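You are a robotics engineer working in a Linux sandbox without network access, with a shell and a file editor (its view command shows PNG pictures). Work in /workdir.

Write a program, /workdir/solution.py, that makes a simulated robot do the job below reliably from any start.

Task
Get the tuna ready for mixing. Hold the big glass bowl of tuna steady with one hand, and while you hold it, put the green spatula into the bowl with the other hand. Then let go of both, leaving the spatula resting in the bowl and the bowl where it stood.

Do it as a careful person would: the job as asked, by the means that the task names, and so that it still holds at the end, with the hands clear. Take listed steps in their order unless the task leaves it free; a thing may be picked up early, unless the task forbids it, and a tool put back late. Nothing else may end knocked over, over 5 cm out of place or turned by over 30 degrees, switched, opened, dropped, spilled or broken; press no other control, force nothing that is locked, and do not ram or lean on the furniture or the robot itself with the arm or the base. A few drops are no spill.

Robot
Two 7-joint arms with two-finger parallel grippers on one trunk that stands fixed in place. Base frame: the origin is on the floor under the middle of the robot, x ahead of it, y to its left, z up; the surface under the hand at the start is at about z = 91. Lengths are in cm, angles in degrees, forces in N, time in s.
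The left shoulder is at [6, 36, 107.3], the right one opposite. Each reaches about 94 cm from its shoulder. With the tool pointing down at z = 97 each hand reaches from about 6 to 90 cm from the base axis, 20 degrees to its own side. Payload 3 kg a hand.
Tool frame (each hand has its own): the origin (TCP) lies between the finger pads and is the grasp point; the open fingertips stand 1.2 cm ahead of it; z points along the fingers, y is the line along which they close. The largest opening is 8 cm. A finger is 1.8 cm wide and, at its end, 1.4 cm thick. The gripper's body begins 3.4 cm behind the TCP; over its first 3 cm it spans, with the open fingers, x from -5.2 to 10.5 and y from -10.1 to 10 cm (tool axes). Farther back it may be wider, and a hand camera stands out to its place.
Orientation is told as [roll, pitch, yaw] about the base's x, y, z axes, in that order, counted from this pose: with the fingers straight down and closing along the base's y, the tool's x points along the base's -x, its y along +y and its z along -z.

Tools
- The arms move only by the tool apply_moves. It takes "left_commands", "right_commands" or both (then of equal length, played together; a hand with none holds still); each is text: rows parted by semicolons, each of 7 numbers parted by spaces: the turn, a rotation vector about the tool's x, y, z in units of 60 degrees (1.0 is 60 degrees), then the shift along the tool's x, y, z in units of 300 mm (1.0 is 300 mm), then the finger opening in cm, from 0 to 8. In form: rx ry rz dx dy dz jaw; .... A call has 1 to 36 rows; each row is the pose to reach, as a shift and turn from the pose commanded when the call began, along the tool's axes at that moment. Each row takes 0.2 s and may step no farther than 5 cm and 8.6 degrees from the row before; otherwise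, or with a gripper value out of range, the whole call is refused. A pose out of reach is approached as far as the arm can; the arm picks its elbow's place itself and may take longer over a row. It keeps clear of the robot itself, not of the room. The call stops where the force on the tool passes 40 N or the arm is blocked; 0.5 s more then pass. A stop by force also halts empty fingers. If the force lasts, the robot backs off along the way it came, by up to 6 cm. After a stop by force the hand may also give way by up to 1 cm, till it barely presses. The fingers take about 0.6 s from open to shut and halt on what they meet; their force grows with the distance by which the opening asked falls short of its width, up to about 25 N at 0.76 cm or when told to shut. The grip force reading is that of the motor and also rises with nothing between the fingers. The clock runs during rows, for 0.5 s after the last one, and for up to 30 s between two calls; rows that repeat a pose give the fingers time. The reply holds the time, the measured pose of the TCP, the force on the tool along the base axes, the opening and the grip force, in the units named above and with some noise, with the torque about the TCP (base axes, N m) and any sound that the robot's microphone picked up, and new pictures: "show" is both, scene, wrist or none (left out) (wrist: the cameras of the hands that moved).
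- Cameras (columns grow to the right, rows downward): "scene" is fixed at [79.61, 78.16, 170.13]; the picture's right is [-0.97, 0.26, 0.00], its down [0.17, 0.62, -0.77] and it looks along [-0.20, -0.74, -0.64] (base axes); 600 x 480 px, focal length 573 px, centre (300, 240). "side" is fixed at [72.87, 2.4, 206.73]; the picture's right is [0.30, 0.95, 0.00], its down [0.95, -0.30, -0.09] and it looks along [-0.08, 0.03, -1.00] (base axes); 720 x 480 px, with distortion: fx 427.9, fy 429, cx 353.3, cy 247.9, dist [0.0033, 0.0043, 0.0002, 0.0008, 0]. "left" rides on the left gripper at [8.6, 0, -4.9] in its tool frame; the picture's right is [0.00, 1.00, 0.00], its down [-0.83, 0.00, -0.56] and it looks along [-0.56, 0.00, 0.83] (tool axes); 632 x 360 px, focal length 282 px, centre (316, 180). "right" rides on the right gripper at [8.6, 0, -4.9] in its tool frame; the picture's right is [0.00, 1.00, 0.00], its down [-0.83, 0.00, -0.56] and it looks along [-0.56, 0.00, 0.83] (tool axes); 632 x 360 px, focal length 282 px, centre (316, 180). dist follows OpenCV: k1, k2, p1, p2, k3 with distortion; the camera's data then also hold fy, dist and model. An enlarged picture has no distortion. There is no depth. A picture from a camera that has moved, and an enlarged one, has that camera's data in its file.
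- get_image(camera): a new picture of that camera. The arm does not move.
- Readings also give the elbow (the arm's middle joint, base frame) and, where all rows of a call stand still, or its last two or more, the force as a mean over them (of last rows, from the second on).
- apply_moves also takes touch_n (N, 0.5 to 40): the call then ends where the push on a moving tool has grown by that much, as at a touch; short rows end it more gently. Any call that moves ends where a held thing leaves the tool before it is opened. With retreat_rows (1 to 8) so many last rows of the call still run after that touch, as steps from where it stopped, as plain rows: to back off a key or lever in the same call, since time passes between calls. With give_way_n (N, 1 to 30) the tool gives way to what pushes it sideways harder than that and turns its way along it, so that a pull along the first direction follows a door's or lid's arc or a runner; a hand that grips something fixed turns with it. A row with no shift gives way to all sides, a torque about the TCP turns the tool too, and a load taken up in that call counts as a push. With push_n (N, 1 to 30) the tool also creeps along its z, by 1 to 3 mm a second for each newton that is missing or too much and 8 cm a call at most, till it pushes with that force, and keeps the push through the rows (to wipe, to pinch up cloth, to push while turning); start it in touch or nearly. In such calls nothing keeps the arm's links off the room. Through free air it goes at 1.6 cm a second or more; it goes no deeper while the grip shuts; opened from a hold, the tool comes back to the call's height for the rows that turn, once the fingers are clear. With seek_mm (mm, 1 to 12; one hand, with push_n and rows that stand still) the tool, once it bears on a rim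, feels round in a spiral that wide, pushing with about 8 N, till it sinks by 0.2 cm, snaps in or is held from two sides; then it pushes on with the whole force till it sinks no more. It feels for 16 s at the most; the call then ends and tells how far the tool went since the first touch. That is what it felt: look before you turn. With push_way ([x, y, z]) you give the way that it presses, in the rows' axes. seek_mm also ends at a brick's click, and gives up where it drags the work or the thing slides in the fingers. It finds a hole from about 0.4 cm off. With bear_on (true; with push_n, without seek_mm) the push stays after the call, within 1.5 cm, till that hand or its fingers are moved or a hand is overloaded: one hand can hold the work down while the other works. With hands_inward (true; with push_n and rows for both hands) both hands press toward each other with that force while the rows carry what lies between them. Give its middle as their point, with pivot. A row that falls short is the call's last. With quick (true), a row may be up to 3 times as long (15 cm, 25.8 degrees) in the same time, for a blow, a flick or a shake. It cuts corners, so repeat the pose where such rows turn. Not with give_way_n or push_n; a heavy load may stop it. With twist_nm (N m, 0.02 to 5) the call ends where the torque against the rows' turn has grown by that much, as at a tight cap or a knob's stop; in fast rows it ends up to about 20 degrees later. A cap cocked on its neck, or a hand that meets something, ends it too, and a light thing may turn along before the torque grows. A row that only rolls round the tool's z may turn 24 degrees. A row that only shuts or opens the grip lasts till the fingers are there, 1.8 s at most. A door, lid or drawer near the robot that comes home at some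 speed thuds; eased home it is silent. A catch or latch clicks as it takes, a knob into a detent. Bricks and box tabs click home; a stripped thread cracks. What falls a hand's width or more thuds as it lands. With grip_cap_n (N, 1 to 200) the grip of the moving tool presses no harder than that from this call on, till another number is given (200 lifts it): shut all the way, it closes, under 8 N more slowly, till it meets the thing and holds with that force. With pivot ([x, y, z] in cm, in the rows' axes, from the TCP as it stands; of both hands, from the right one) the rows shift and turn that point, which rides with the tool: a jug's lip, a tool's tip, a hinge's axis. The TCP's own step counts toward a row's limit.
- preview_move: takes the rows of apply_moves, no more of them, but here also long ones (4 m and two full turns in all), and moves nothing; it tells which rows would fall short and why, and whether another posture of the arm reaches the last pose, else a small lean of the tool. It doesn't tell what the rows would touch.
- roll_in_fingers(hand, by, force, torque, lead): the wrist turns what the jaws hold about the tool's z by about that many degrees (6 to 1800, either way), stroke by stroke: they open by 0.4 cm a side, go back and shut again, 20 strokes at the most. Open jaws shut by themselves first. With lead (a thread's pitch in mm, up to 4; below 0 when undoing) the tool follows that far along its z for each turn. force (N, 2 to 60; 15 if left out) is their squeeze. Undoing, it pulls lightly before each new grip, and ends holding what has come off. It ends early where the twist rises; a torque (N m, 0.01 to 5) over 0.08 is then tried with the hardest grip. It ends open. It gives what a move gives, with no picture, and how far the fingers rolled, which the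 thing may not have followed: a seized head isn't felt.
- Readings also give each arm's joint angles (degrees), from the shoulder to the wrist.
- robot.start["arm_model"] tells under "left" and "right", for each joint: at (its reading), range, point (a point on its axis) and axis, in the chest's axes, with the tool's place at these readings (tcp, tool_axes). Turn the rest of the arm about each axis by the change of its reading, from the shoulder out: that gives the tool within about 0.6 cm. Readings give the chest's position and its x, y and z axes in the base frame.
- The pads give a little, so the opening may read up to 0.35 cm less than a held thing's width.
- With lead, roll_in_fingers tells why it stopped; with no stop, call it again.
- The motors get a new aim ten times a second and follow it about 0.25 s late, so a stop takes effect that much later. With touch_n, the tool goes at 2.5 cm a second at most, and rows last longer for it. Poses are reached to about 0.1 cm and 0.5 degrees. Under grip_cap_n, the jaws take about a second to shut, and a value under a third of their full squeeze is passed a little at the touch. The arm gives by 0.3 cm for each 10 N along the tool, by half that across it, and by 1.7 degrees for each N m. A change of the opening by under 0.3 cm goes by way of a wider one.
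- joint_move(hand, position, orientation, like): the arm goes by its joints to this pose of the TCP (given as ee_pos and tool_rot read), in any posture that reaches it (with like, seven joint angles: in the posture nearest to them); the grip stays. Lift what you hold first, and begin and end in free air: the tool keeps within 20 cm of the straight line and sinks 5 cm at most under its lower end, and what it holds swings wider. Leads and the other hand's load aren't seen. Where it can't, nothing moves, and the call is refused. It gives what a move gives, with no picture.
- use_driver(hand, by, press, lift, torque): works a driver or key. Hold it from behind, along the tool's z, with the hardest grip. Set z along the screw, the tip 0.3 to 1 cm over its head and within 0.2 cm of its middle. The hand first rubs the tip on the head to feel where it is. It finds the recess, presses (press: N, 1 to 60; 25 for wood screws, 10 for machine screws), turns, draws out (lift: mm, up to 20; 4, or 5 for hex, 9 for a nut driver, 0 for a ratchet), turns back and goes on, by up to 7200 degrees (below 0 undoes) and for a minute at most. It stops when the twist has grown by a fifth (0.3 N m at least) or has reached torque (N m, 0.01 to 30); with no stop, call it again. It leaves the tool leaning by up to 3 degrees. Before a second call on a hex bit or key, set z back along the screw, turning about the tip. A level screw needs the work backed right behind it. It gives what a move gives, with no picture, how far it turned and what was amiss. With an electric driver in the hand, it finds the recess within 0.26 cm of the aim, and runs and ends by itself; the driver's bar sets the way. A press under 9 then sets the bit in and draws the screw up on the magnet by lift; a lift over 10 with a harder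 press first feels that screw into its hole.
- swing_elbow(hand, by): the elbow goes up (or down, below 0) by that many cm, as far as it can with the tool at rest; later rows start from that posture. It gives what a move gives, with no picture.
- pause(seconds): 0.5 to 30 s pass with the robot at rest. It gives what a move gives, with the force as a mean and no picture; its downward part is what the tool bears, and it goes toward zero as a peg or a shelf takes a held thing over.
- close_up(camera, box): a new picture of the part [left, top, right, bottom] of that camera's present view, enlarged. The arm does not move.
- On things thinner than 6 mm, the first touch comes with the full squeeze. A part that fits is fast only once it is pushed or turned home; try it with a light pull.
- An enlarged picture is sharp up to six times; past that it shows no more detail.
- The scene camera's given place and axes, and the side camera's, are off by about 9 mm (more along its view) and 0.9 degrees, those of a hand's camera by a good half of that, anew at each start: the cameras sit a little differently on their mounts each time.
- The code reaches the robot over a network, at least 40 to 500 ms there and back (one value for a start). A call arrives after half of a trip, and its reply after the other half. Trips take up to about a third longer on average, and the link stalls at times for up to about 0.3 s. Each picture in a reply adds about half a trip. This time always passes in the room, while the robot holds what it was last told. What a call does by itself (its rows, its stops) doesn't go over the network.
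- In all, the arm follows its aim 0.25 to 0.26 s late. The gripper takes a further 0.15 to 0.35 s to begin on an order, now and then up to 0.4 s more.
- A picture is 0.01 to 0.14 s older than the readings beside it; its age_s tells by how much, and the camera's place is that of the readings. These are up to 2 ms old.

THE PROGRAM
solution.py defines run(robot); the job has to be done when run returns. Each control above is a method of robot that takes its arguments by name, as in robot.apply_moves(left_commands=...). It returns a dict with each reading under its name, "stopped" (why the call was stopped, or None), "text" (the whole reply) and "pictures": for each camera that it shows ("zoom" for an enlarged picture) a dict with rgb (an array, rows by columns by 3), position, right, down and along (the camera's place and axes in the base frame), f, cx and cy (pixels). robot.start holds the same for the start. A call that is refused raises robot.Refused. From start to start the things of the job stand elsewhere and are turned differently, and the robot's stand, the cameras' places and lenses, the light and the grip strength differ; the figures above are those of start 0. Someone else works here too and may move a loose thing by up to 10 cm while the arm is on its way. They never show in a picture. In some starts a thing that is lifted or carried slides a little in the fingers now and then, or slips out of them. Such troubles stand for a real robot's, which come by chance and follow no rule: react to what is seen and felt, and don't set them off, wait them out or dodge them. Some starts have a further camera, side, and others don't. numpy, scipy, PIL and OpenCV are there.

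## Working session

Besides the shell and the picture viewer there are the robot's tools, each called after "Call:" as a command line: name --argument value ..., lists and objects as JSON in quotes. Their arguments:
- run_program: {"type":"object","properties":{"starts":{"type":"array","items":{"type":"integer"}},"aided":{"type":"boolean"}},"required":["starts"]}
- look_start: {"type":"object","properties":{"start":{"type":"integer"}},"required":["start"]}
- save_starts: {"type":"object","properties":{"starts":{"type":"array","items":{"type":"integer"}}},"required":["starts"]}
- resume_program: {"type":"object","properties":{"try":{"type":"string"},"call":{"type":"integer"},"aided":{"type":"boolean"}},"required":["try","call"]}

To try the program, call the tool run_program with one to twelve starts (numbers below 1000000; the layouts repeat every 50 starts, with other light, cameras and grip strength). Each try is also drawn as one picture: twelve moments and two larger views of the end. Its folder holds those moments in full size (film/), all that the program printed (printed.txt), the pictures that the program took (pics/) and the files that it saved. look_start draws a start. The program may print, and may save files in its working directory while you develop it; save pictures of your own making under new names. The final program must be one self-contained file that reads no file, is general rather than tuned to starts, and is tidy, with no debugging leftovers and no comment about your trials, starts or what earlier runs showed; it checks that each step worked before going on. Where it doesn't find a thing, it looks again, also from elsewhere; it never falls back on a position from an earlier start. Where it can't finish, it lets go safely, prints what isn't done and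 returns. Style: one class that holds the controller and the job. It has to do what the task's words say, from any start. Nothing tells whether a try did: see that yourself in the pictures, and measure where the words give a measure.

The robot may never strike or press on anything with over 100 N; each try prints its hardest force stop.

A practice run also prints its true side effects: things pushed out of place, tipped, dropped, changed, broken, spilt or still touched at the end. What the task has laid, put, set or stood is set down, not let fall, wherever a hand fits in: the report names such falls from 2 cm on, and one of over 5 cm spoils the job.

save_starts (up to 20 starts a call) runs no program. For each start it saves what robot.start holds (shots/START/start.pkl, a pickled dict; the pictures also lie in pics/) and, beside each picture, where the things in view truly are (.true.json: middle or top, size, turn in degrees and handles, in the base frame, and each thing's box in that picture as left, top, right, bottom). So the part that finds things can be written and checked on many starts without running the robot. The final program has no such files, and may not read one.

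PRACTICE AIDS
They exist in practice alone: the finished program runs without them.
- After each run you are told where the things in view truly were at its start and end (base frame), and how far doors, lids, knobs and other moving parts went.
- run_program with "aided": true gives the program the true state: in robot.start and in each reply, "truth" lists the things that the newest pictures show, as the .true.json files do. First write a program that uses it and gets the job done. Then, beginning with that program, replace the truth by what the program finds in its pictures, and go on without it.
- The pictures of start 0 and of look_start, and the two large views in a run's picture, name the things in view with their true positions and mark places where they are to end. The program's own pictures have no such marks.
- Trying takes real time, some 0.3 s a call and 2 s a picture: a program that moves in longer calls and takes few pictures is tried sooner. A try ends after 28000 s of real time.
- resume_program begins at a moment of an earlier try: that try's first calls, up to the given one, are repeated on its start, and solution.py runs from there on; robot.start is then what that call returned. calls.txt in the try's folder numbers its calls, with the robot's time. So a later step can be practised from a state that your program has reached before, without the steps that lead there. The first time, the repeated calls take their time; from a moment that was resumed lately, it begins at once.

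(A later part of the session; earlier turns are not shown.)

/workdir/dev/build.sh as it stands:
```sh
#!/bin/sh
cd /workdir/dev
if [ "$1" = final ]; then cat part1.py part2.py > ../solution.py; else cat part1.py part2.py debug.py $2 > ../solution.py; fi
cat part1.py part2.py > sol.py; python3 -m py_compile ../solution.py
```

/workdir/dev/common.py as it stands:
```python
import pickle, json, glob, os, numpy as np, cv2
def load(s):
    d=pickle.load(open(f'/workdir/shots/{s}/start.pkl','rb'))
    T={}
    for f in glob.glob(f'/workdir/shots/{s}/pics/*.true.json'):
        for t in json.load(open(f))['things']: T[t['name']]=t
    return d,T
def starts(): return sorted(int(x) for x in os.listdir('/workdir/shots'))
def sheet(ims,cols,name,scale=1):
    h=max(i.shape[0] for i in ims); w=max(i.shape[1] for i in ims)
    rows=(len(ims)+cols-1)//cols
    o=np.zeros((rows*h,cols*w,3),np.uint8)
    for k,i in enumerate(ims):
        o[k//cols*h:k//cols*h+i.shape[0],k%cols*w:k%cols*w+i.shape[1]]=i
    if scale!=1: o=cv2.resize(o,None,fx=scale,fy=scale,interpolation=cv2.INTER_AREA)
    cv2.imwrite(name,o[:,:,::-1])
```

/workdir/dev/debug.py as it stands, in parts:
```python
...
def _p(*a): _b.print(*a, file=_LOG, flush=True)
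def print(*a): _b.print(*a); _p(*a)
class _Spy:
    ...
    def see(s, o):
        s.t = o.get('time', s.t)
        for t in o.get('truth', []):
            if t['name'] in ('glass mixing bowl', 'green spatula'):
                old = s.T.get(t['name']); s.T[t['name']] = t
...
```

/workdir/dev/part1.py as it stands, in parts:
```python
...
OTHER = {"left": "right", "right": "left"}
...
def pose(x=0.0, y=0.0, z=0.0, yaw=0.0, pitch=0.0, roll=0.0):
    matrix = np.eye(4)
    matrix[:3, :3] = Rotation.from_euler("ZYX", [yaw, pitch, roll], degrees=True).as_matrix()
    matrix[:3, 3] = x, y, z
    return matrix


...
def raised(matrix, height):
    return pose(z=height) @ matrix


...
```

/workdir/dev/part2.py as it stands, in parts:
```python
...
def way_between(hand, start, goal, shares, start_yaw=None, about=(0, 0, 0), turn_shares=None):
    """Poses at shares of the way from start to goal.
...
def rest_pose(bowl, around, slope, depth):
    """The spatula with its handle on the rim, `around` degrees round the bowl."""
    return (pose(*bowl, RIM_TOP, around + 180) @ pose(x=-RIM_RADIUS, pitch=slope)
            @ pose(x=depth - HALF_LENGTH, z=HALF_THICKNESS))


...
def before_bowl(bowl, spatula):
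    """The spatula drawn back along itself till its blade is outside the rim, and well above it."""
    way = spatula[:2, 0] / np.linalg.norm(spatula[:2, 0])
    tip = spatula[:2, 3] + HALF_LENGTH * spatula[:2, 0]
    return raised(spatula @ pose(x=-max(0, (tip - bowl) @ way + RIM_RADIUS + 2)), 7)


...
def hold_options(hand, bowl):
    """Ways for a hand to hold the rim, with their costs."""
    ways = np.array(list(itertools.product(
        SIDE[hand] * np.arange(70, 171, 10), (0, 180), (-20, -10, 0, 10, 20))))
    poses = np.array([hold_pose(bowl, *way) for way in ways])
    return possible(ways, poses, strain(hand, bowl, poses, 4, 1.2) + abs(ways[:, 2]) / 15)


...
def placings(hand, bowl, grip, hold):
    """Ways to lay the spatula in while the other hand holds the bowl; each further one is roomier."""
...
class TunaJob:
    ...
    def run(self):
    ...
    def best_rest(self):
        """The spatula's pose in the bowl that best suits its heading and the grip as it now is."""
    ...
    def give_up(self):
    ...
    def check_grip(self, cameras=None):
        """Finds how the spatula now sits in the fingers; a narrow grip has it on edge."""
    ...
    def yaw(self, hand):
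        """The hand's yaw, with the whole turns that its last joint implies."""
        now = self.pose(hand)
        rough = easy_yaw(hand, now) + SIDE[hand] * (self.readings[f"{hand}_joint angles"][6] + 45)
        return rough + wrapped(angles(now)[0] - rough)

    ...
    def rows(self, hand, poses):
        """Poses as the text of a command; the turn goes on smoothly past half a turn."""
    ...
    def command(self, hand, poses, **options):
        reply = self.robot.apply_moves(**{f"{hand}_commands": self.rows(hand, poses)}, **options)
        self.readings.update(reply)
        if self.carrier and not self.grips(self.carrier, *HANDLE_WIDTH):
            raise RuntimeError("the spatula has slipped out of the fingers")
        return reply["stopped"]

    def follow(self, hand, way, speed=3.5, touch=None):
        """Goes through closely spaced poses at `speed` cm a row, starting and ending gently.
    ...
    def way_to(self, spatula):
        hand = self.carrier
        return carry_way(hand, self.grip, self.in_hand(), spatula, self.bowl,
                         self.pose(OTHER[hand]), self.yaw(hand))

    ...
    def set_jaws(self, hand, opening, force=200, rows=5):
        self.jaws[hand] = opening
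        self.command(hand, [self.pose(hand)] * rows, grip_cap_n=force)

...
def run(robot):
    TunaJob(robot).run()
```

```bash
cd /workdir/dev && python3 - <<'EOF'
from common import *
print('no side:',[s for s in starts() if 'side' not in load(s)[0]['pictures']])
for s in range(20):
    d,T=load(s); print(s,d['left_ee_pos'][:2],end='; ')
EOF
cat > x_test.py <<'EOF'

_KEYS = {}
_PLAN = PLAN_HERE
_LAYOUT = LAYOUT_HERE
class Test(Dev):
    def __init__(s, robot):
        b = robot.T['glass mixing bowl']['centre'][:2]
        k = min(_LAYOUT, key=lambda k: np.hypot(*np.subtract(_LAYOUT[k], b)))
        s.todo = list(_PLAN.get(k, []))
        if s.due('noside'): robot.start = dict(robot.start); robot.start['pictures'] = {c: v for c, v in robot.start['pictures'].items() if c != 'side'}
        super().__init__(robot)
    def due(s, name):
        if name in s.todo: s.todo.remove(name); _p('INJECT', name); return True
    def drop(s):
        h = s.carrier; s.jaws[h] = 3.5
        s.readings.update(s.robot.apply_moves(**{h + '_commands': s.rows(h, [s.pose(h)] * 5)})); s.jaws[h] = 0
        s.command(h, [s.pose(h)] * 5)
    def choose_grip(s):
        o = super().choose_grip()
        if s.due('spat_early'): s.spatula = pose(6, -5) @ s.spatula @ pose(yaw=15)
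        return o
    def refine_spatula(s, c):
        super().refine_spatula(c)
        if s.due('spat_late'): s.spatula = s.spatula @ pose(1, 3)
    def get_ready(s):
        if s.due('bowl_early'): s.bowl = s.bowl + [-4, 8]
        if s.due('drop_carry'):
            P = placings(s.carrier, s.bowl, s.grip, hold_options(OTHER[s.carrier], s.bowl))[0]
            s.follow(s.carrier, s.way_to(before_bowl(s.bowl, rest_pose(s.bowl, *P.rest))).poses[:24], speed=2.5); s.drop()
        super().get_ready()
    def refine_bowl(s, c):
        super().refine_bowl(c)
        if s.due('bowl_late'): s.bowl = s.bowl + [2.5, 3]
    def put_in_bowl(s):
        if s.due('drop_wait'): s.drop()
        for name, share in (('drop_third', .3), ('drop_half', .55), ('drop_in', .9)):
            if s.due(name):
                s.check_grip()
                w = way_between(s.carrier, s.pose(s.carrier), raised(s.best_rest(), 2.5) @ s.grip, np.linspace(0, share, 9), s.yaw(s.carrier))
                s.follow(s.carrier, w, speed=1); s.drop()
        if s.due('droop'):
            s.set_jaws(s.carrier, 0, force=4, rows=8); s.set_jaws(s.carrier, 0, rows=4)
        if s.due('give_up'): s.give_up(); raise SystemExit
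        super().put_in_bowl()
JOB = Test
EOF
cat > mk.py <<'EOF'
import sys,subprocess
from common import *
L={s:load(s)[1]['glass mixing bowl']['centre'][:2] for s in range(20)}
open('/tmp/x.py','w').write(open('x_test.py').read().replace('PLAN_HERE',sys.argv[1]).replace('LAYOUT_HERE',repr(L)))
subprocess.run(['./build.sh','dev','/tmp/x.py'])
EOF
python3 mk.py "{1:['noside','spat_early'],2:['noside','bowl_early'],3:['spat_late','bowl_late'],0:['drop_carry'],9:['drop_wait'],12:['drop_third'],13:['drop_half'],18:['drop_in']}"
```

```text
no side: []
0 [47.49, 25.89]; 1 [56.67, 23.56]; 2 [54.03, 35.63]; 3 [62.91, 30.07]; 4 [54.08, 22.23]; 5 [51.18, 25.36]; 6 [53.18, 22.15]; 7 [50.83, 14.45]; 8 [41.12, 34.42]; 9 [56.69, 20.56]; 10 [50.72, 14.9]; 11 [56.51, 30.19]; 12 [57.57, 27.07]; 13 [52.58, 22.52]; 14 [51.53, 30.47]; 15 [53.32, 24.64]; 16 [49.65, 30.57]; 17 [47.53, 9.68]; 18 [54.9, 24.15]; 19 [56.04, 29.14]; 
```

Call:
run_program --starts '[51,52,53,50]' --aided true

```text
start 51: the program ran to its end; ended at 118 s after 73 calls; force stops 0; side effects: none; picture: runs/015_start51/film.png
truly, at the start (base frame, cm): glass mixing bowl middle [90.1, -14.8, 96.3], turned 97.0 degrees; green spatula middle [40.2, 7.1, 91.5], turned 110.0 degrees; pepper mill middle [72.8, -43.8, 94.1], turned -17.0 degrees; mayonnaise spoon middle [75.0, 32.0, 91.9], turned -82.0 degrees
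truly, at the end (base frame, cm): glass mixing bowl middle [90.1, -14.7, 96.3], turned 97.0 degrees; green spatula middle [83.9, -11.2, 100.0], turned -30.0 degrees; grind nut of the pepper mill middle [67.6, -60.6, 94.1], turned to 135.0 degrees (shut 0.0, open 270.0)
truly, parts that move: base unit drawer slides from 0 (shut) to 475 (open) mm: 0 at the start, 0 to 0 on the way, 0 at the end; head of the pepper mill turns from 0 (shut) to 360 (open) degrees: 0 at the start, 0 to 0 on the way, 0 at the end; grind nut of the pepper mill turns from 0 (shut) to 270 (open) degrees: 135 at the start, 135 to 135 on the way, 135 at the end
Looking again: the spatula is no longer where it was seen
Done: the spatula rests in the bowl and both hands are clear.

start 52: the program ran to its end; ended at 134 s after 73 calls; force stops 0; side effects: none; picture: runs/015_start52/film.png
truly, at the start (base frame, cm): glass mixing bowl middle [74.3, 3.4, 96.3], turned 11.0 degrees; green spatula middle [38.2, 19.9, 91.5], turned 101.0 degrees
truly, at the end (base frame, cm): glass mixing bowl middle [74.5, 3.6, 96.3], turned 12.0 degrees; green spatula middle [74.2, -3.7, 99.9], turned 90.0 degrees; grind nut of the pepper mill middle [62.6, -50.6, 94.1], turned to 135.0 degrees (shut 0.0, open 270.0); head of the pepper mill middle [63.6, -47.4, 94.1], turned to 0.0 degrees (shut 0.0, open 360.0)
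truly, parts that move: head of the pepper mill turns from 0 (shut) to 360 (open) degrees: 0 at the start, 0 to 0 on the way, 0 at the end; kitchen scale tare button slides from 0 (shut) to 2 (open) mm: -0 at the start, -0 to -0 on the way, -0 at the end; top base unit drawer slides from 0 (shut) to 475 (open) mm: 0 at the start, 0 to 0 on the way, 0 at the end; grind nut of the pepper mill turns from 0 (shut) to 270 (open) degrees: 135 at the start, 135 to 135 on the way, 135 at the end
Looking again: the bowl is no longer where it was seen
Done: the spatula rests in the bowl and both hands are clear.

start 53: the program ran to its end; ended at 182 s after 153 calls; force stops 0; side effects: none; picture: runs/015_start53/film.png
truly, at the start (base frame, cm): glass mixing bowl middle [80.4, -3.8, 96.3], turned -11.0 degrees; green spatula middle [47.1, 34.6, 91.5], turned -42.0 degrees; pepper mill middle [72.8, -33.8, 94.1], turned -17.0 degrees
truly, at the end (base frame, cm): glass mixing bowl middle [80.4, -3.8, 96.3], turned -11.0 degrees; green spatula middle [78.1, 2.5, 99.9], turned -70.0 degrees
truly, parts that move: top base unit drawer slides from 0 (shut) to 475 (open) mm: 0 at the start, 0 to 0 on the way, 0 at the end; second base unit drawer slides from 0 (shut) to 475 (open) mm: 0 at the start, 0 to 0 on the way, 0 at the end; third base unit drawer slides from 0 (shut) to 475 (open) mm: 0 at the start, 0 to 0 on the way, 0 at the end; head of the pepper mill turns from 0 (shut) to 360 (open) degrees: 0 at the start, 0 to 0 on the way, 0 at the end; grind nut of the pepper mill turns from 0 (shut) to 270 (open) degrees: 135 at the start, 135 to 135 on the way, 135 at the end; base unit drawer slides from 0 (shut) to 475 (open) mm: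 0 at the start, 0 to 0 on the way, 0 at the end
Looking again: the spatula is no longer where it was seen
Looking again: the spatula has slipped out of the fingers
Looking again: the spatula has slipped out of the fingers
Looking again: the bowl is no longer where it was seen
Done: the spatula rests in the bowl and both hands are clear.

start 50: the program ran to its end; ended at 117 s after 91 calls; force stops 0; side effects: none; picture: runs/015_start50/film.png
truly, at the start (base frame, cm): glass mixing bowl middle [85.8, -8.1, 96.3], turned -58.0 degrees; green spatula middle [50.7, 21.4, 91.5], turned 63.0 degrees; pepper mill middle [77.8, -38.8, 94.1], turned -17.0 degrees; head of the pepper mill middle [73.6, -52.4, 94.1], turned to 0.0 degrees (shut 0.0, open 360.0)
truly, at the end (base frame, cm): glass mixing bowl middle [85.9, -8.2, 96.3], turned -59.0 degrees; green spatula middle [82.1, -14.1, 99.8], turned 62.0 degrees
truly, parts that move: head of the pepper mill turns from 0 (shut) to 360 (open) degrees: 0 at the start, 0 to 0 on the way, 0 at the end; base unit drawer slides from 0 (shut) to 475 (open) mm: 0 at the start, 0 to 0 on the way, 0 at the end; top base unit drawer slides from 0 (shut) to 475 (open) mm: 0 at the start, 0 to 0 on the way, 0 at the end; grind nut of the pepper mill turns from 0 (shut) to 270 (open) degrees: 135 at the start, 135 to 135 on the way, 135 at the end
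Looking again: the spatula has slipped out of the fingers
Done: the spatula rests in the bowl and both hands are clear.
```

```bash
cd /workdir/runs && sed 's/spat \[[^]]*\] (\[/true ([/; s/F \[.*//' 015_start53/log.txt | grep -v "\] bowl\|   true" | cut -c1-170 | head -34; echo; grep -A6 INJECT 015_start50/log.txt | cut -c1-220
```

```text
[0 0s] survey bowl [80.   -4.12] ([80.4, -3.8, 96.3], -11.0, 0) true ([47.1, 34.6, 91.5], -42.0, 0)
[1 0s] option ('left', 23, (10, 0)) 1.5
[6 10s] true ([47.1, 34.6, 91.5], -42.0, 0) agreed 1.00
INJECT spat_late
[11 15s] true ([47.1, 34.6, 91.5], -42.0, 0) agreed 1.00
Looking again: the spatula is no longer where it was seen
[18 22s] survey bowl [80.44 -3.69] ([80.4, -3.8, 96.3], -11.0, 0) true ([47.1, 34.6, 91.5], -42.0, 0)
[19 22s] option ('left', 23, (0, 0)) 2.8
[23 27s] true ([47.1, 34.6, 91.5], -42.0, 0) agreed 1.00
[28 32s] true ([47.1, 34.6, 91.5], -42.0, 0) agreed 1.00
[31 36s] true ([47.1, 34.6, 91.5], -42.0, 0) agreed 1.00
[32 39s] jaws 0 left [ 40.5   40.87  92.29 -42.4    0.5    0.2 ] w 2.13 27.3 
[34 40s] grip [-9.08 -0.02  0.77  0.38  0.42  0.27] true ([47.1, 34.7, 93.6], -43.0, 1) agreed 1.00
   call 35 t 41.9 ['stopped in row 8 (left hand): the held thing left the tool; the commanded pose is now the measured one']
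Looking again: the spatula has slipped out of the fingers
[43 49s] survey bowl [80.44 -3.69] ([80.4, -3.8, 96.3], -11.0, 0) true ([47.1, 35.0, 91.5], -46.0, 0)
[44 49s] option ('left', 23, (20, 0)) 1.8
[48 55s] true ([47.1, 35.0, 91.5], -46.0, 0) agreed 1.00
[53 60s] true ([47.1, 35.0, 91.5], -46.0, 0) agreed 1.00
[56 64s] true ([47.1, 35.0, 91.5], -46.0, 0) agreed 1.00
[57 67s] jaws 0 left [ 40.79  41.41  92.47 -45.5  -20.6   -0.2 ] w 2.18 26.8 
[59 68s] grip [ -8.92  -0.     0.68   0.11 -18.51  -0.07] true ([47.1, 35.1, 92.7], -45.0, 5) agreed 1.00
[61 70s] grip [ -8.48   0.03   1.02  -0.07 -25.87   0.31] true ([47.0, 35.0, 103.1], -45.0, 5) agreed 1.00
   call 63 t 73.5 ['stopped in row 11 (left hand): the held thing left the tool; the commanded pose is now the measured one']
Looking again: the spatula has slipped out of the fingers
[71 80s] survey bowl [80.44 -3.69] ([80.4, -3.8, 96.3], -11.0, 0) true ([58.5, 33.0, 91.5], -77.0, 0)
[72 80s] option ('left', 23, (20, 0)) 4.0
[76 87s] true ([58.5, 33.0, 91.5], -77.0, 0) agreed 1.00
[81 92s] true ([58.5, 33.0, 91.5], -77.0, 0) agreed 1.00
[84 97s] true ([58.5, 33.0, 91.5], -77.0, 0) agreed 1.00
[85 100s] jaws 0 left [ 56.53  41.92  92.48 -76.5  -19.9   -0.1 ] w 2.19 26.5 
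[87 101s] grip [ -8.81   0.01   0.98   0.82 -20.55  -0.15] true ([58.4, 33.2, 93.4], -77.0, 1) agreed 1.00
[89 103s] grip [ -8.86   0.02   1.01   1.19 -20.58  -0.26] true ([58.4, 33.0, 103.8], -77.0, 1) agreed 1.00
[91 106s] hold right [-100    0    0] spat [ 71.34  20.78 114.43 -70.06  19.69   0.17]

INJECT drop_carry
Looking again: the spatula has slipped out of the fingers
[28 38s] survey bowl [85.94 -8.12] ([85.8, -8.1, 96.3], -58.0, 0) spat [ 63.43 -17.87  91.55  45.24   0.     0.  ] ([63.3, -17.9, 91.5], 45.0, 0)
[29 38s] option ('right', 23, (20, 0)) 0.0
[33 44s] spat [ 63.49 -17.91  91.55  45.36   0.     0.  ] ([63.3, -17.9, 91.5], 45.0, 0) agreed 1.00
[38 49s] spat [ 63.44 -17.9   91.55  45.53   0.     0.  ] ([63.3, -17.9, 91.5], 45.0, 0) agreed 1.00
[41 53s] spat [ 63.41 -18.04  91.55  45.1    0.     0.  ] ([63.3, -17.9, 91.5], 45.0, 0) agreed 1.00
```

Call:
run_program --starts '[59,62,63,68]' --aided true

```text
start 59: the program ran to its end; ended at 149 s after 110 calls; force stops 0; side effects: none; picture: runs/016_start59/film.png
truly, at the start (base frame, cm): glass mixing bowl middle [86.3, -7.6, 96.3], turned 124.0 degrees; green spatula middle [45.0, 0.1, 91.5], turned 80.0 degrees; mayonnaise spoon middle [75.0, 37.0, 91.9], turned -82.0 degrees; tub of fresh mayonnaise middle [87.0, 30.0, 95.1], turned -90.0 degrees; pepper mill middle [72.8, -38.8, 94.1], turned -17.0 degrees; head of the pepper mill middle [68.6, -52.4, 94.1], turned to 0.0 degrees (shut 0.0, open 360.0); grind nut of the pepper mill middle [67.6, -55.6, 94.1], turned to 135.0 degrees (shut 0.0, open 270.0)
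truly, at the end (base frame, cm): glass mixing bowl middle [86.4, -7.6, 96.3], turned 124.0 degrees; green spatula middle [82.0, -12.7, 99.9], turned 51.0 degrees; grind nut of the pepper mill middle [67.3, -55.4, 94.1], turned to 135.0 degrees (shut 0.0, open 270.0)
truly, parts that move: head of the pepper mill turns from 0 (shut) to 360 (open) degrees: 0 at the start, 0 to 0 on the way, -0 at the end; grind nut of the pepper mill turns from 0 (shut) to 270 (open) degrees: 135 at the start, 135 to 135 on the way, 135 at the end; base unit drawer slides from 0 (shut) to 475 (open) mm: 0 at the start, 0 to 0 on the way, 0 at the end
Looking again: the spatula has slipped out of the fingers
Done: the spatula rests in the bowl and both hands are clear.

start 62: the program ran to its end; ended at 225 s after 155 calls; force stops 0; side effects: none; picture: runs/016_start62/film.png
truly, at the start (base frame, cm): glass mixing bowl middle [84.0, -0.1, 96.3], turned -50.0 degrees; green spatula middle [49.8, 19.7, 91.5], turned 131.0 degrees; mayonnaise spoon middle [75.0, 37.0, 91.9], turned -82.0 degrees; tub of fresh mayonnaise middle [87.0, 30.0, 95.1], turned -90.0 degrees
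truly, at the end (base frame, cm): glass mixing bowl middle [84.1, 0.0, 96.3], turned -49.0 degrees; green spatula middle [78.3, -3.1, 99.8], turned 35.0 degrees; grind nut of the pepper mill middle [67.6, -55.6, 94.1], turned to 135.0 degrees (shut 0.0, open 270.0)
truly, parts that move: top base unit drawer slides from 0 (shut) to 475 (open) mm: 0 at the start, 0 to 0 on the way, 0 at the end; head of the pepper mill turns from 0 (shut) to 360 (open) degrees: 0 at the start, 0 to 0 on the way, -0 at the end; base unit drawer slides from 0 (shut) to 475 (open) mm: 0 at the start, 0 to 0 on the way, 0 at the end; grind nut of the pepper mill turns from 0 (shut) to 270 (open) degrees: 135 at the start, 135 to 135 on the way, 135 at the end
Looking again: the spatula has slipped out of the fingers
Looking again: the right hand met something on its way
Looking again: the right hand met something on its way
Done: the spatula rests in the bowl and both hands are clear.

start 63: the program ran to its end; ended at 168 s after 120 calls; force stops 0; side effects: none; picture: runs/016_start63/film.png
truly, at the start (base frame, cm): glass mixing bowl middle [76.4, -4.7, 96.3], turned -98.0 degrees; green spatula middle [46.6, 16.1, 91.5], turned 62.0 degrees; mayonnaise spoon middle [80.0, 32.0, 91.9], turned -82.0 degrees
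truly, at the end (base frame, cm): glass mixing bowl middle [76.4, -4.7, 96.3], turned -98.0 degrees; green spatula middle [73.8, -11.3, 99.8], turned 71.0 degrees
truly, parts that move: top base unit drawer slides from 0 (shut) to 475 (open) mm: 0 at the start, 0 to 0 on the way, 0 at the end; base unit drawer slides from 0 (shut) to 475 (open) mm: 0 at the start, 0 to 0 on the way, 0 at the end; head of the pepper mill turns from 0 (shut) to 360 (open) degrees: 0 at the start, 0 to 0 on the way, 0 at the end; grind nut of the pepper mill turns from 0 (shut) to 270 (open) degrees: 135 at the start, 135 to 135 on the way, 135 at the end
Looking again: the spatula has slipped out of the fingers
Done: the spatula rests in the bowl and both hands are clear.

start 68: the program ran to its end; ended at 142 s after 95 calls; force stops 0; side effects: none; picture: runs/016_start68/film.png
truly, at the start (base frame, cm): glass mixing bowl middle [79.9, 1.7, 96.3], turned 116.0 degrees; green spatula middle [52.1, 9.0, 91.5], turned -115.0 degrees; pepper mill middle [72.8, -38.8, 94.1], turned -17.0 degrees; mayonnaise spoon middle [75.0, 37.0, 91.9], turned -82.0 degrees; head of the pepper mill middle [68.6, -52.4, 94.1], turned to 0.0 degrees (shut 0.0, open 360.0); grind nut of the pepper mill middle [67.6, -55.6, 94.1], turned to 135.0 degrees (shut 0.0, open 270.0)
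truly, at the end (base frame, cm): glass mixing bowl middle [79.8, 1.9, 96.3], turned 116.0 degrees; green spatula middle [78.6, 8.5, 99.6], turned -80.0 degrees
truly, parts that move: head of the pepper mill turns from 0 (shut) to 360 (open) degrees: 0 at the start, 0 to 0 on the way, 0 at the end; grind nut of the pepper mill turns from 0 (shut) to 270 (open) degrees: 135 at the start, 135 to 135 on the way, 135 at the end; base unit drawer slides from 0 (shut) to 475 (open) mm: 0 at the start, 0 to 0 on the way, 0 at the end
Looking again: the spatula has slipped out of the fingers
Done: the spatula rests in the bowl and both hands are clear.
```

```bash
cd /workdir/runs && for s in 59 62 63 68; do echo == $s; sed -n '/INJECT/,$p' 016_start$s/log.txt | sed 's/F \[.*//; s/bowl \[[^)]*) //' | grep -v "\] bowl\|   true\|before jaws\|^cpu" | cut -c1-175 | head -$([ $s = 62 ] && echo 28 || echo 11); done
```

```text
== 59
INJECT drop_wait
   call 36 t 49.2 ['heard: thud']
Looking again: the spatula has slipped out of the fingers
[43 57s] survey spat [ 65.01 -26.07  91.55  71.57   0.     0.  ] ([65.1, -26.2, 91.5], 71.0, 0)
[48 69s] option ('right', 23, (20, 0)) 4.1
[52 73s] spat [ 65.06 -26.13  91.55  71.48   0.     0.  ] ([65.1, -26.2, 91.5], 71.0, 0) agreed 1.00
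[57 78s] spat [ 65.09 -26.14  91.55  71.28   0.     0.  ] ([65.1, -26.2, 91.5], 71.0, 0) agreed 1.00
[60 83s] spat [ 65.06 -26.2   91.55  71.31   0.     0.  ] ([65.1, -26.2, 91.5], 71.0, 0) agreed 1.00
[61 86s] jaws 0 right [ 62.18 -34.79  92.61  71.1  -20.    -0.2 ] w 2.13 45.2 
[63 87s] grip [ -8.89  -0.06   1.08  -0.08 -20.54   0.26] spat [ 65.02 -26.34  93.5   71.01   0.64  -0.44] ([65.2, -26.2, 93.5], 71.0, 1) agreed 1.00
[65 89s] grip [ -8.86  -0.09   1.07  -0.26 -20.73   0.72] spat [ 64.96 -26.43 103.71  71.03   0.83  -0.86] ([65.1, -26.2, 103.7], 71.0, 1) agreed 1.00
== 62
INJECT drop_third
[39 52s] grip [ -8.7   -0.09   1.1    0.39 -21.09   0.16] spat [ 70.66 -22.44 114.16  60.34  20.29   0.  ] ([70.9, -22.2, 114.2], 61.0, 20) agreed 0.99
Looking again: the spatula has slipped out of the fingers
[48 66s] survey spat [ 75.24 -15.92  97.99  53.67 -22.42 -39.94] ([75.2, -15.7, 98.6], 56.0, 32)
[53 81s] option ('right', 23, (10, 0)) 5.3
[57 86s] spat [ 75.21 -15.7   98.76  55.41 -26.52 -29.51] ([75.2, -15.8, 98.6], 56.0, 31) agreed 0.94
[63 92s] spat [ 75.14 -15.74  98.58  56.04 -30.18 -20.17] ([75.2, -15.8, 98.6], 56.0, 31) agreed 0.96
Looking again: the right hand met something on its way
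[71 105s] survey spat [ 75.07 -15.85  98.74  55.96 -30.88   7.86] ([75.2, -15.8, 98.6], 56.0, 31)
[72 105s] option ('right', 23, (0, 0)) 7.6
[76 113s] spat [ 75.17 -15.8   98.75  55.95 -30.9    5.19] ([75.2, -15.8, 98.6], 56.0, 31) agreed 1.00
[82 119s] spat [ 75.19 -15.7   98.51  55.89 -31.14   2.56] ([75.2, -15.8, 98.6], 56.0, 31) agreed 0.96
Looking again: the right hand met something on its way
[90 132s] survey spat [ 75.05 -15.85  98.75  56.06 -30.9    8.14] ([75.2, -15.8, 98.6], 56.0, 31)
[91 132s] option ('right', 20.5, (10, 0)) 7.9
[95 141s] spat [ 75.15 -15.77  98.82  55.94 -30.95   5.59] ([75.2, -15.8, 98.6], 56.0, 31) agreed 1.00
[101 148s] spat [ 75.04 -15.9   98.44  55.95 -31.14   3.34] ([75.2, -15.8, 98.6], 56.0, 31) agreed 0.99
[103 155s] jaws 0 right [ 71.67 -20.84  95.54  56.3  -41.    -0.4 ] w 2.0 40.8 
[108 156s] grip [-6.9  -0.07  0.56  0.72 -9.42 -0.55] spat [ 75.08 -15.73 100.5   55.29 -31.47   1.02] ([75.2, -15.8, 100.4], 55.0, 32) agreed 0.99
[110 159s] grip [ -6.83  -0.08   0.6    0.74 -10.13  -0.65] spat [ 75.02 -15.8  111.14  55.55 -30.76   0.49] ([75.1, -15.8, 111.2], 56.0, 32) agreed 1.00
[112 163s] hold left [110   0   0] spat [ 61.39 -13.17 114.4   29.76  19.94  -0.01]
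[126 183s] jaws 0 left [  79.96   11.12  100.97 -161.     -0.     14.  ] w 0.49 20.7 
[130 183s] grip [ -6.83  -0.07   0.61   0.77 -11.01  -0.78] spat [ 61.37 -13.14 114.27  29.86  20.82   0.11] ([61.5, -13.2, 114.4], 30.0, 21) agreed 1.00
[137 194s] grip [ -6.84  -0.06   0.62   0.86 -11.04  -1.76] spat [ 76.15  -4.45 103.43  30.36  20.06   1.12] ([76.3, -4.5, 103.6], 30.0, 21) agreed 1.00
[155 224s] survey spat [ 78.13  -3.13 100.04  35.72  24.08  10.04] ([78.3, -3.1, 99.8], 35.0, 24)
Done: the spatula rests in the bowl and both hands are clear.
== 63
INJECT drop_half
[40 53s] grip [ -8.99  -0.13   0.98   0.12 -22.13   0.85] spat [ 76.   -30.64 114.17  90.32  21.33  -0.2 ] ([76.1, -30.3, 114.1], 90.0, 21) agreed 0.99
Looking again: the spatula has slipped out of the fingers
[51 70s] survey spat [ 76.27 -16.85 102.15  92.07  32.65   0.72] ([76.3, -16.0, 101.8], 93.0, 34)
[56 84s] option ('right', 23, (-15, 0)) 6.7
[60 90s] spat [ 76.21 -16.46 102.08  92.49  36.09   3.48] ([76.3, -15.9, 101.7], 93.0, 35) agreed 1.00
[66 96s] spat [ 76.19 -15.96 101.6   93.42  35.58   6.22] ([76.3, -15.8, 101.7], 94.0, 35) agreed 1.00
[68 102s] jaws 0 right [ 76.58 -22.7  107.14  93.9   50.4    0.6 ] w 2.17 34.9 
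[73 104s] grip [-8.84 -0.13  0.58  0.79 15.92  0.24] spat [ 76.15 -15.81 104.17  92.72  34.58  -0.26] ([76.3, -15.8, 104.2], 93.0, 35) agreed 1.00
[75 107s] grip [-8.86 -0.09  0.6   0.78 14.7   0.23] spat [ 76.78 -27.46 116.74  92.65  35.5   -0.58] ([76.9, -27.4, 116.8], 93.0, 35) agreed 1.00
[77 110s] hold left [90  0  0] spat [ 67.27 -29.87 113.45  70.16  15.91   0.2 ]
== 68
INJECT drop_in
[39 57s] grip [ -8.88   0.03   1.04   0.19 -22.67   0.34] spat [ 75.43  26.93 113.88 -79.93  21.27  -0.12] ([75.5, 26.7, 113.8], -80.0, 21) agreed 0.97
Looking again: the spatula has slipped out of the fingers
[50 79s] survey spat [ 78.6    9.13  99.91 -81.39  27.03   2.58] ([78.6, 9.1, 99.9], -81.0, 27)
[51 79s] option ('left', 23, (20, 0)) 1.8
[55 86s] spat [ 78.53   9.23  99.81 -81.19  27.08   0.37] ([78.6, 9.1, 99.9], -81.0, 27) agreed 1.00
[61 93s] spat [ 78.53   9.21  99.89 -81.12  26.85   2.17] ([78.5, 9.1, 99.9], -81.0, 27) agreed 1.00
[63 101s] jaws 0 left [ 77.24  16.6  104.45 -81.     6.7    0.2 ] w 2.16 26.5 
[68 102s] grip [ -8.67   0.     0.66   0.38 -20.06  -1.57] spat [ 78.47   9.34 102.41 -80.75  26.86   1.78] ([78.5, 9.2, 102.4], -80.0, 27) agreed 1.00
[72 102s] grip [ -8.6    0.01   0.64   0.36 -20.35  -1.98] spat [ 78.48   9.41 102.41 -80.56  27.15   2.25] ([78.5, 9.2, 102.3], -80.0, 27) agreed 0.99
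[77 108s] grip [ -8.56  -0.01   0.67   0.29 -20.55  -2.09] spat [ 78.74   8.88 102.86 -79.98  20.15  -0.02] ([78.8, 8.6, 102.8], -80.0, 20) agreed 0.98
```

View /workdir/runs/016_start62/film.png

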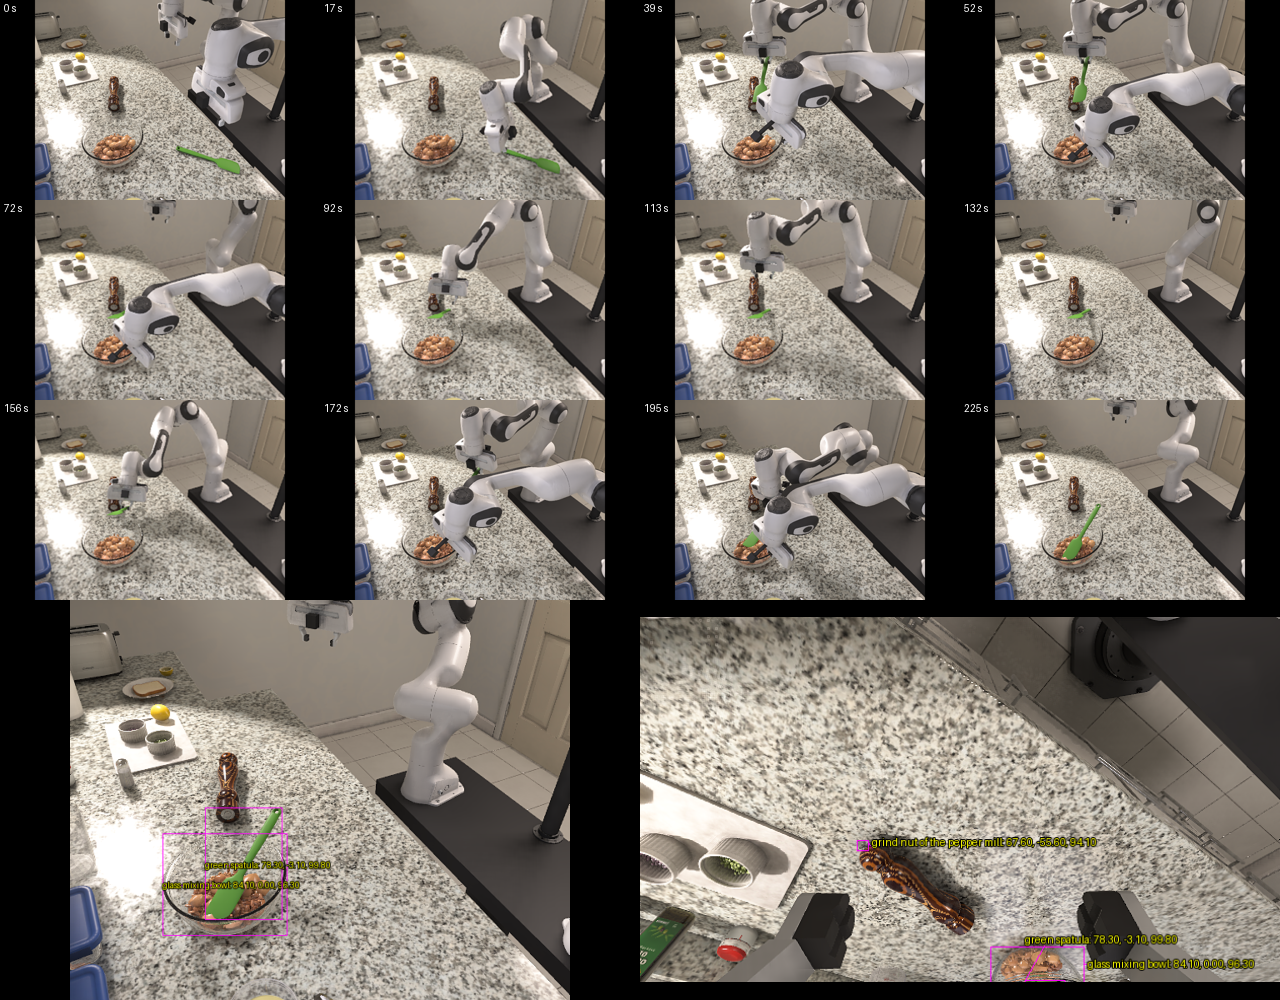

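```bash
cd /workdir/dev && python3 mk.py "{4:['noside','droop'],5:['droop'],6:['give_up'],10:['noside','drop_wait'],8:['noside','drop_in'],14:['noside','drop_half']}"
```

```text
(no output)
```

Call:
run_program --starts '[54,55,56,60,58,64]' --aided true

```text
start 54: the program ran to its end; ended at 186 s after 120 calls; force stops 0; side effects: none; picture: runs/017_start54/film.png
truly, at the start (base frame, cm): glass mixing bowl middle [63.7, -8.1, 96.3], turned 85.0 degrees; green spatula middle [43.0, 25.4, 91.5], turned -166.0 degrees; pepper mill middle [67.8, -38.8, 94.1], turned -17.0 degrees; mayonnaise spoon middle [70.0, 37.0, 91.9], turned -82.0 degrees; head of the pepper mill middle [63.6, -52.4, 94.1], turned to 0.0 degrees (shut 0.0, open 360.0); tub of fresh mayonnaise middle [82.0, 30.0, 95.1], turned -90.0 degrees; grind nut of the pepper mill middle [62.6, -55.6, 94.1], turned to 135.0 degrees (shut 0.0, open 270.0)
truly, at the end (base frame, cm): glass mixing bowl middle [63.5, -8.4, 96.3], turned 87.0 degrees; green spatula middle [61.5, -3.1, 99.3], turned -108.0 degrees; grind nut of the pepper mill middle [62.6, -55.6, 94.1], turned to 135.0 degrees (shut 0.0, open 270.0); head of the pepper mill middle [63.6, -52.4, 94.1], turned to 0.0 degrees (shut 0.0, open 360.0)
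truly, parts that move: head of the pepper mill turns from 0 (shut) to 360 (open) degrees: 0 at the start, 0 to 0 on the way, 0 at the end; grind nut of the pepper mill turns from 0 (shut) to 270 (open) degrees: 135 at the start, 135 to 135 on the way, 135 at the end; base unit drawer slides from 0 (shut) to 475 (open) mm: 0 at the start, 0 to 0 on the way, 0 at the end; top base unit drawer slides from 0 (shut) to 475 (open) mm: 0 at the start, 0 to 0 on the way, 0 at the end; second base unit drawer slides from 0 (shut) to 475 (open) mm: 0 at the start, 0 to 0 on the way, 0 at the end
Looking again: the spatula has slipped out of the fingers
Looking again: the spatula is no longer where it was seen
Done: the spatula rests in the bowl and both hands are clear.

start 55: the program ran to its end; ended at 184 s after 158 calls; force stops 0; side effects: spatula is still touched; picture: runs/017_start55/film.png
truly, at the start (base frame, cm): glass mixing bowl middle [78.7, -2.8, 96.3], turned -157.0 degrees; green spatula middle [47.8, 3.5, 91.5], turned 67.0 degrees; pepper mill middle [72.8, -33.8, 94.1], turned -17.0 degrees; head of the pepper mill middle [68.6, -47.4, 94.1], turned to 0.0 degrees (shut 0.0, open 360.0)
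truly, at the end (base frame, cm): glass mixing bowl middle [78.7, -2.9, 96.3], turned -157.0 degrees; green spatula middle [73.9, -30.6, 108.3], turned 81.0 degrees; pepper mill middle [73.0, -33.7, 94.1], turned -15.0 degrees; head of the pepper mill middle [69.3, -47.5, 94.1], turned to 0.0 degrees (shut 0.0, open 360.0); grind nut of the pepper mill middle [68.4, -50.7, 94.1], turned to 135.0 degrees (shut 0.0, open 270.0); ramekin of diced celery middle [85.0, -68.0, 94.2], turned -90.0 degrees
truly, parts that move: head of the pepper mill turns from 0 (shut) to 360 (open) degrees: 0 at the start, 0 to 0 on the way, 0 at the end; base unit drawer slides from 0 (shut) to 475 (open) mm: 0 at the start, 0 to 0 on the way, 0 at the end; grind nut of the pepper mill turns from 0 (shut) to 270 (open) degrees: 135 at the start, 135 to 135 on the way, 135 at the end
Looking again: the right hand met something on its way
Looking again: the right hand met something on its way
Looking again: the spatula has slid too far in the fingers
Looking again: there is no free spot for the spatula
Looking again: there is no free spot for the spatula
Looking again: there is no free spot for the spatula
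Looking again: there is no free spot for the spatula
Looking again: there is no free spot for the spatula
Looking again: there is no free spot for the spatula
Looking again: there is no free spot for the spatula
While letting go: there is no free spot for the spatula
Not done: the spatula hasn't been set down in the bowl.

start 56: the program ran to its end; ended at 318 s after 170 calls; force stops 0; side effects: none; picture: runs/017_start56/film.png
truly, at the start (base frame, cm): glass mixing bowl middle [80.3, -4.8, 96.3], turned -76.0 degrees; green spatula middle [37.1, 2.1, 91.5], turned -78.0 degrees; pepper mill middle [67.8, -33.8, 94.1], turned -17.0 degrees; head of the pepper mill middle [63.6, -47.4, 94.1], turned to 0.0 degrees (shut 0.0, open 360.0); grind nut of the pepper mill middle [62.6, -50.6, 94.1], turned to 135.0 degrees (shut 0.0, open 270.0)
truly, at the end (base frame, cm): glass mixing bowl middle [80.3, -4.8, 96.3], turned -77.0 degrees; green spatula middle [64.4, 29.6, 91.5], turned -60.0 degrees; grind nut of the pepper mill middle [62.6, -50.6, 94.1], turned to 135.0 degrees (shut 0.0, open 270.0); head of the pepper mill middle [63.6, -47.4, 94.1], turned to 0.0 degrees (shut 0.0, open 360.0)
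truly, parts that move: head of the pepper mill turns from 0 (shut) to 360 (open) degrees: 0 at the start, 0 to 0 on the way, 0 at the end; grind nut of the pepper mill turns from 0 (shut) to 270 (open) degrees: 135 at the start, 135 to 135 on the way, 135 at the end; base unit drawer slides from 0 (shut) to 475 (open) mm: 0 at the start, 0 to 0 on the way, 0 at the end; top base unit drawer slides from 0 (shut) to 475 (open) mm: 0 at the start, 0 to 0 on the way, 0 at the end; kitchen scale tare button slides from 0 (shut) to 2 (open) mm: -0 at the start, -0 to -0 on the way, -0 at the end; second base unit drawer slides from 0 (shut) to 475 (open) mm: 0 at the start, 0 to 0 on the way, 0 at the end
Looking again: the spatula has slipped out of the fingers
Looking again: the spatula has slipped out of the fingers
Looking again: the spatula has slipped out of the fingers
Looking again: the spatula has slipped out of the fingers
Looking again: the spatula has slipped out of the fingers
Not done: the spatula hasn't been set down in the bowl.

start 60: the program ran to its end; ended at 149 s after 100 calls; force stops 0; side effects: none; picture: runs/017_start60/film.png
truly, at the start (base frame, cm): glass mixing bowl middle [76.5, -7.0, 96.3], turned 75.0 degrees; green spatula middle [35.3, -3.2, 91.5], turned 96.0 degrees; pepper mill middle [67.8, -43.8, 94.1], turned -17.0 degrees; mayonnaise spoon middle [70.0, 32.0, 91.9], turned -82.0 degrees; head of the pepper mill middle [63.6, -57.4, 94.1], turned to 0.0 degrees (shut 0.0, open 360.0); grind nut of the pepper mill middle [62.6, -60.6, 94.1], turned to 135.0 degrees (shut 0.0, open 270.0)
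truly, at the end (base frame, cm): glass mixing bowl middle [76.6, -6.7, 96.3], turned 76.0 degrees; green spatula middle [76.7, -13.9, 99.8], turned 91.0 degrees; grind nut of the pepper mill middle [62.6, -60.6, 94.1], turned to 135.0 degrees (shut 0.0, open 270.0); head of the pepper mill middle [63.6, -57.4, 94.1], turned to 0.0 degrees (shut 0.0, open 360.0)
truly, parts that move: head of the pepper mill turns from 0 (shut) to 360 (open) degrees: 0 at the start, 0 to 0 on the way, 0 at the end; grind nut of the pepper mill turns from 0 (shut) to 270 (open) degrees: 135 at the start, 135 to 135 on the way, 135 at the end; base unit drawer slides from 0 (shut) to 475 (open) mm: 0 at the start, 0 to 0 on the way, 0 at the end
Looking again: the spatula has slipped out of the fingers
Done: the spatula rests in the bowl and both hands are clear.

start 58: the program ran to its end; ended at 134 s after 104 calls; force stops 0; side effects: none; picture: runs/017_start58/film.png
truly, at the start (base frame, cm): glass mixing bowl middle [81.6, 3.7, 96.3], turned -103.0 degrees; green spatula middle [58.8, 38.9, 91.5], turned 126.0 degrees
truly, at the end (base frame, cm): glass mixing bowl middle [81.5, 3.6, 96.3], turned -103.0 degrees; green spatula middle [74.8, 6.0, 99.7], turned -20.0 degrees
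truly, parts that move: top base unit drawer slides from 0 (shut) to 475 (open) mm: 0 at the start, 0 to 0 on the way, 0 at the end; head of the pepper mill turns from 0 (shut) to 360 (open) degrees: 0 at the start, 0 to 0 on the way, 0 at the end; grind nut of the pepper mill turns from 0 (shut) to 270 (open) degrees: 135 at the start, 135 to 135 on the way, 135 at the end; base unit drawer slides from 0 (shut) to 475 (open) mm: 0 at the start, 0 to 0 on the way, 0 at the end
Looking again: the spatula has slipped out of the fingers
Looking again: the left arm didn't get where it was sent (None)
Done: the spatula rests in the bowl and both hands are clear.

start 64: the program ran to its end; ended at 173 s after 106 calls; force stops 0; side effects: none; picture: runs/017_start64/film.png
truly, at the start (base frame, cm): glass mixing bowl middle [85.5, -5.9, 96.3], turned 31.0 degrees; green spatula middle [59.2, 35.3, 91.5], turned -164.0 degrees; pepper mill middle [77.8, -38.8, 94.1], turned -17.0 degrees
truly, at the end (base frame, cm): glass mixing bowl middle [85.3, -6.2, 96.3], turned 32.0 degrees; green spatula middle [79.6, -2.8, 99.8], turned -30.0 degrees
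truly, parts that move: head of the pepper mill turns from 0 (shut) to 360 (open) degrees: 0 at the start, 0 to 0 on the way, 0 at the end; grind nut of the pepper mill turns from 0 (shut) to 270 (open) degrees: 135 at the start, 135 to 135 on the way, 135 at the end; base unit drawer slides from 0 (shut) to 475 (open) mm: 0 at the start, 0 to 0 on the way, 0 at the end
Looking again: the spatula has slipped out of the fingers
Done: the spatula rests in the bowl and both hands are clear.
```

```bash
cd /workdir/runs && f(){ sed 's/F \[.*\] M \[[^]]*\]//; s/bowl \[[^)]*) //' | grep -v "\] bowl\|   true\|before jaws\|^cpu\|\] spat" | cut -c1-185; }; echo == 56; cat 017_start56/log.txt | f | head -42; echo == 55; sed -n '/INJECT/,$p' 017_start55/log.txt | f | head -16
```

```text
== 56
[0 0s] survey spat [ 37.38   2.29  91.55 -77.81   0.     0.  ] ([37.1, 2.1, 91.5], -78.0, 0)
[1 0s] option ('left', 23, (20, 0)) 4.2
[15 28s] jaws 0 left [ 35.28  11.23  92.66 -77.7  -19.8   -0.3 ] w 2.17 22.8  [51.1, -17.1, -10.7, 166.4, 31.9, 17.1, -66.8]
   call 16 t 30.2 ['stopped in row 2 (left hand): the held thing left the tool; the commanded pose is now the measured one']
Looking again: the spatula has slipped out of the fingers
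[24 41s] survey spat [ 36.72   2.32  91.55 -78.65   0.     0.  ] ([36.8, 2.3, 91.5], -78.0, 0)
[25 41s] option ('left', 23, (10, 0)) 0.6
[38 70s] jaws 0 left [ 35.04  11.29  92.41 -78.9  -10.2    0.1 ] w 2.19 23.4  [38.3, -15.8, 2.1, 163.6, 16.3, 25.0, -52.9]
   call 41 t 75.5 ['stopped in row 8 (left hand): the held thing left the tool; the commanded pose is now the measured one']
Looking again: the spatula has slipped out of the fingers
[49 86s] survey spat [ 36.3    3.67  91.55 -79.63   0.     0.  ] ([36.4, 3.7, 91.5], -79.0, 0)
[50 86s] option ('left', 23, (10, 0)) 0.6
[63 115s] jaws 0 left [ 34.77  12.71  92.47 -79.5   -9.9    0.1 ] w 2.16 23.3  [37.9, -17.8, 0.7, 165.3, 15.3, 25.7, -54.3]
Looking again: the spatula has slipped out of the fingers
[72 128s] survey spat [ 36.36   3.87  91.55 -80.08   0.     0.  ] ([36.4, 3.9, 91.5], -80.0, 0)
[73 128s] option ('left', 23, (10, 0)) 0.6
[86 158s] jaws 0 left [ 34.74  12.85  92.5  -80.   -10.1   -0.2 ] w 2.18 23.7  [38.4, -18.0, -0.1, 165.3, 15.7, 26.0, -55.4]
Looking again: the spatula has slipped out of the fingers
[95 171s] survey spat [ 36.24   3.85  91.55 -80.19   0.     0.  ] ([36.3, 3.9, 91.5], -80.0, 0)
[96 171s] option ('left', 23, (10, 0)) 0.6
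[109 200s] jaws 0 left [ 34.62  12.78  92.47 -80.2   -9.9   -0.3 ] w 2.17 22.8  [39.2, -18.0, -0.8, 165.3, 15.0, 26.2, -54.9]
Looking again: the spatula has slipped out of the fingers
[118 213s] survey spat [ 36.23   3.92  91.55 -80.     0.     0.  ] ([36.3, 4.0, 91.5], -80.0, 0)
[119 213s] option ('left', 23, (10, 0)) 0.6
[132 243s] jaws 0 left [ 34.68  12.95  92.45 -80.1   -9.9    0.2 ] w 2.2 22.8  [39.4, -18.2, -1.2, 165.7, 14.0, 25.6, -54.1]
[152 278s] jaws 0 right [ 78.1  -16.56 100.96  -9.3    0.    14.2 ] w 0.45 21.2  [13.0, 36.5, -1.0, 76.4, 15.6, 62.7, 14.9]
INJECT give_up
[158 292s] lay aside
Not done: the spatula hasn't been set down in the bowl.
== 55
INJECT droop
Looking again: the right hand met something on its way
[51 56s] survey spat [47.52  3.22 91.55 67.03  0.    0.  ] ([73.8, -32.4, 108.9], 80.0, 55)
[71 87s] jaws 0 left [  76.59    9.    101.01 -169.4    -0.2    14.4 ] w 0.54 24.5  [26.0, 38.0, -10.8, 74.8, 22.0, 62.7, -160.9]
Looking again: the right hand met something on its way
[84 99s] survey spat [47.52  3.22 91.55 67.03  0.    0.  ] ([73.7, -31.1, 112.5], 81.0, 54)
[104 131s] jaws 0 left [  76.59    8.93  100.99 -169.5    -0.1    14.3 ] w 0.58 24.4  [26.2, 38.0, -11.1, 74.7, 21.9, 62.7, -161.0]
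Looking again: the spatula has slid too far in the fingers
[114 133s] survey spat [47.52  3.22 91.55 67.03  0.    0.  ] ([73.8, -30.8, 108.5], 81.0, 54)
[118 146s] lay aside
Looking again: there is no free spot for the spatula
[124 149s] survey spat [47.52  3.22 91.55 67.03  0.    0.  ] ([73.9, -30.6, 108.3], 81.0, 54)
[124 149s] lay aside
Looking again: there is no free spot for the spatula
[130 154s] survey spat [47.52  3.22 91.55 67.03  0.    0.  ] ([73.9, -30.6, 108.3], 81.0, 54)
[130 154s] lay aside
```

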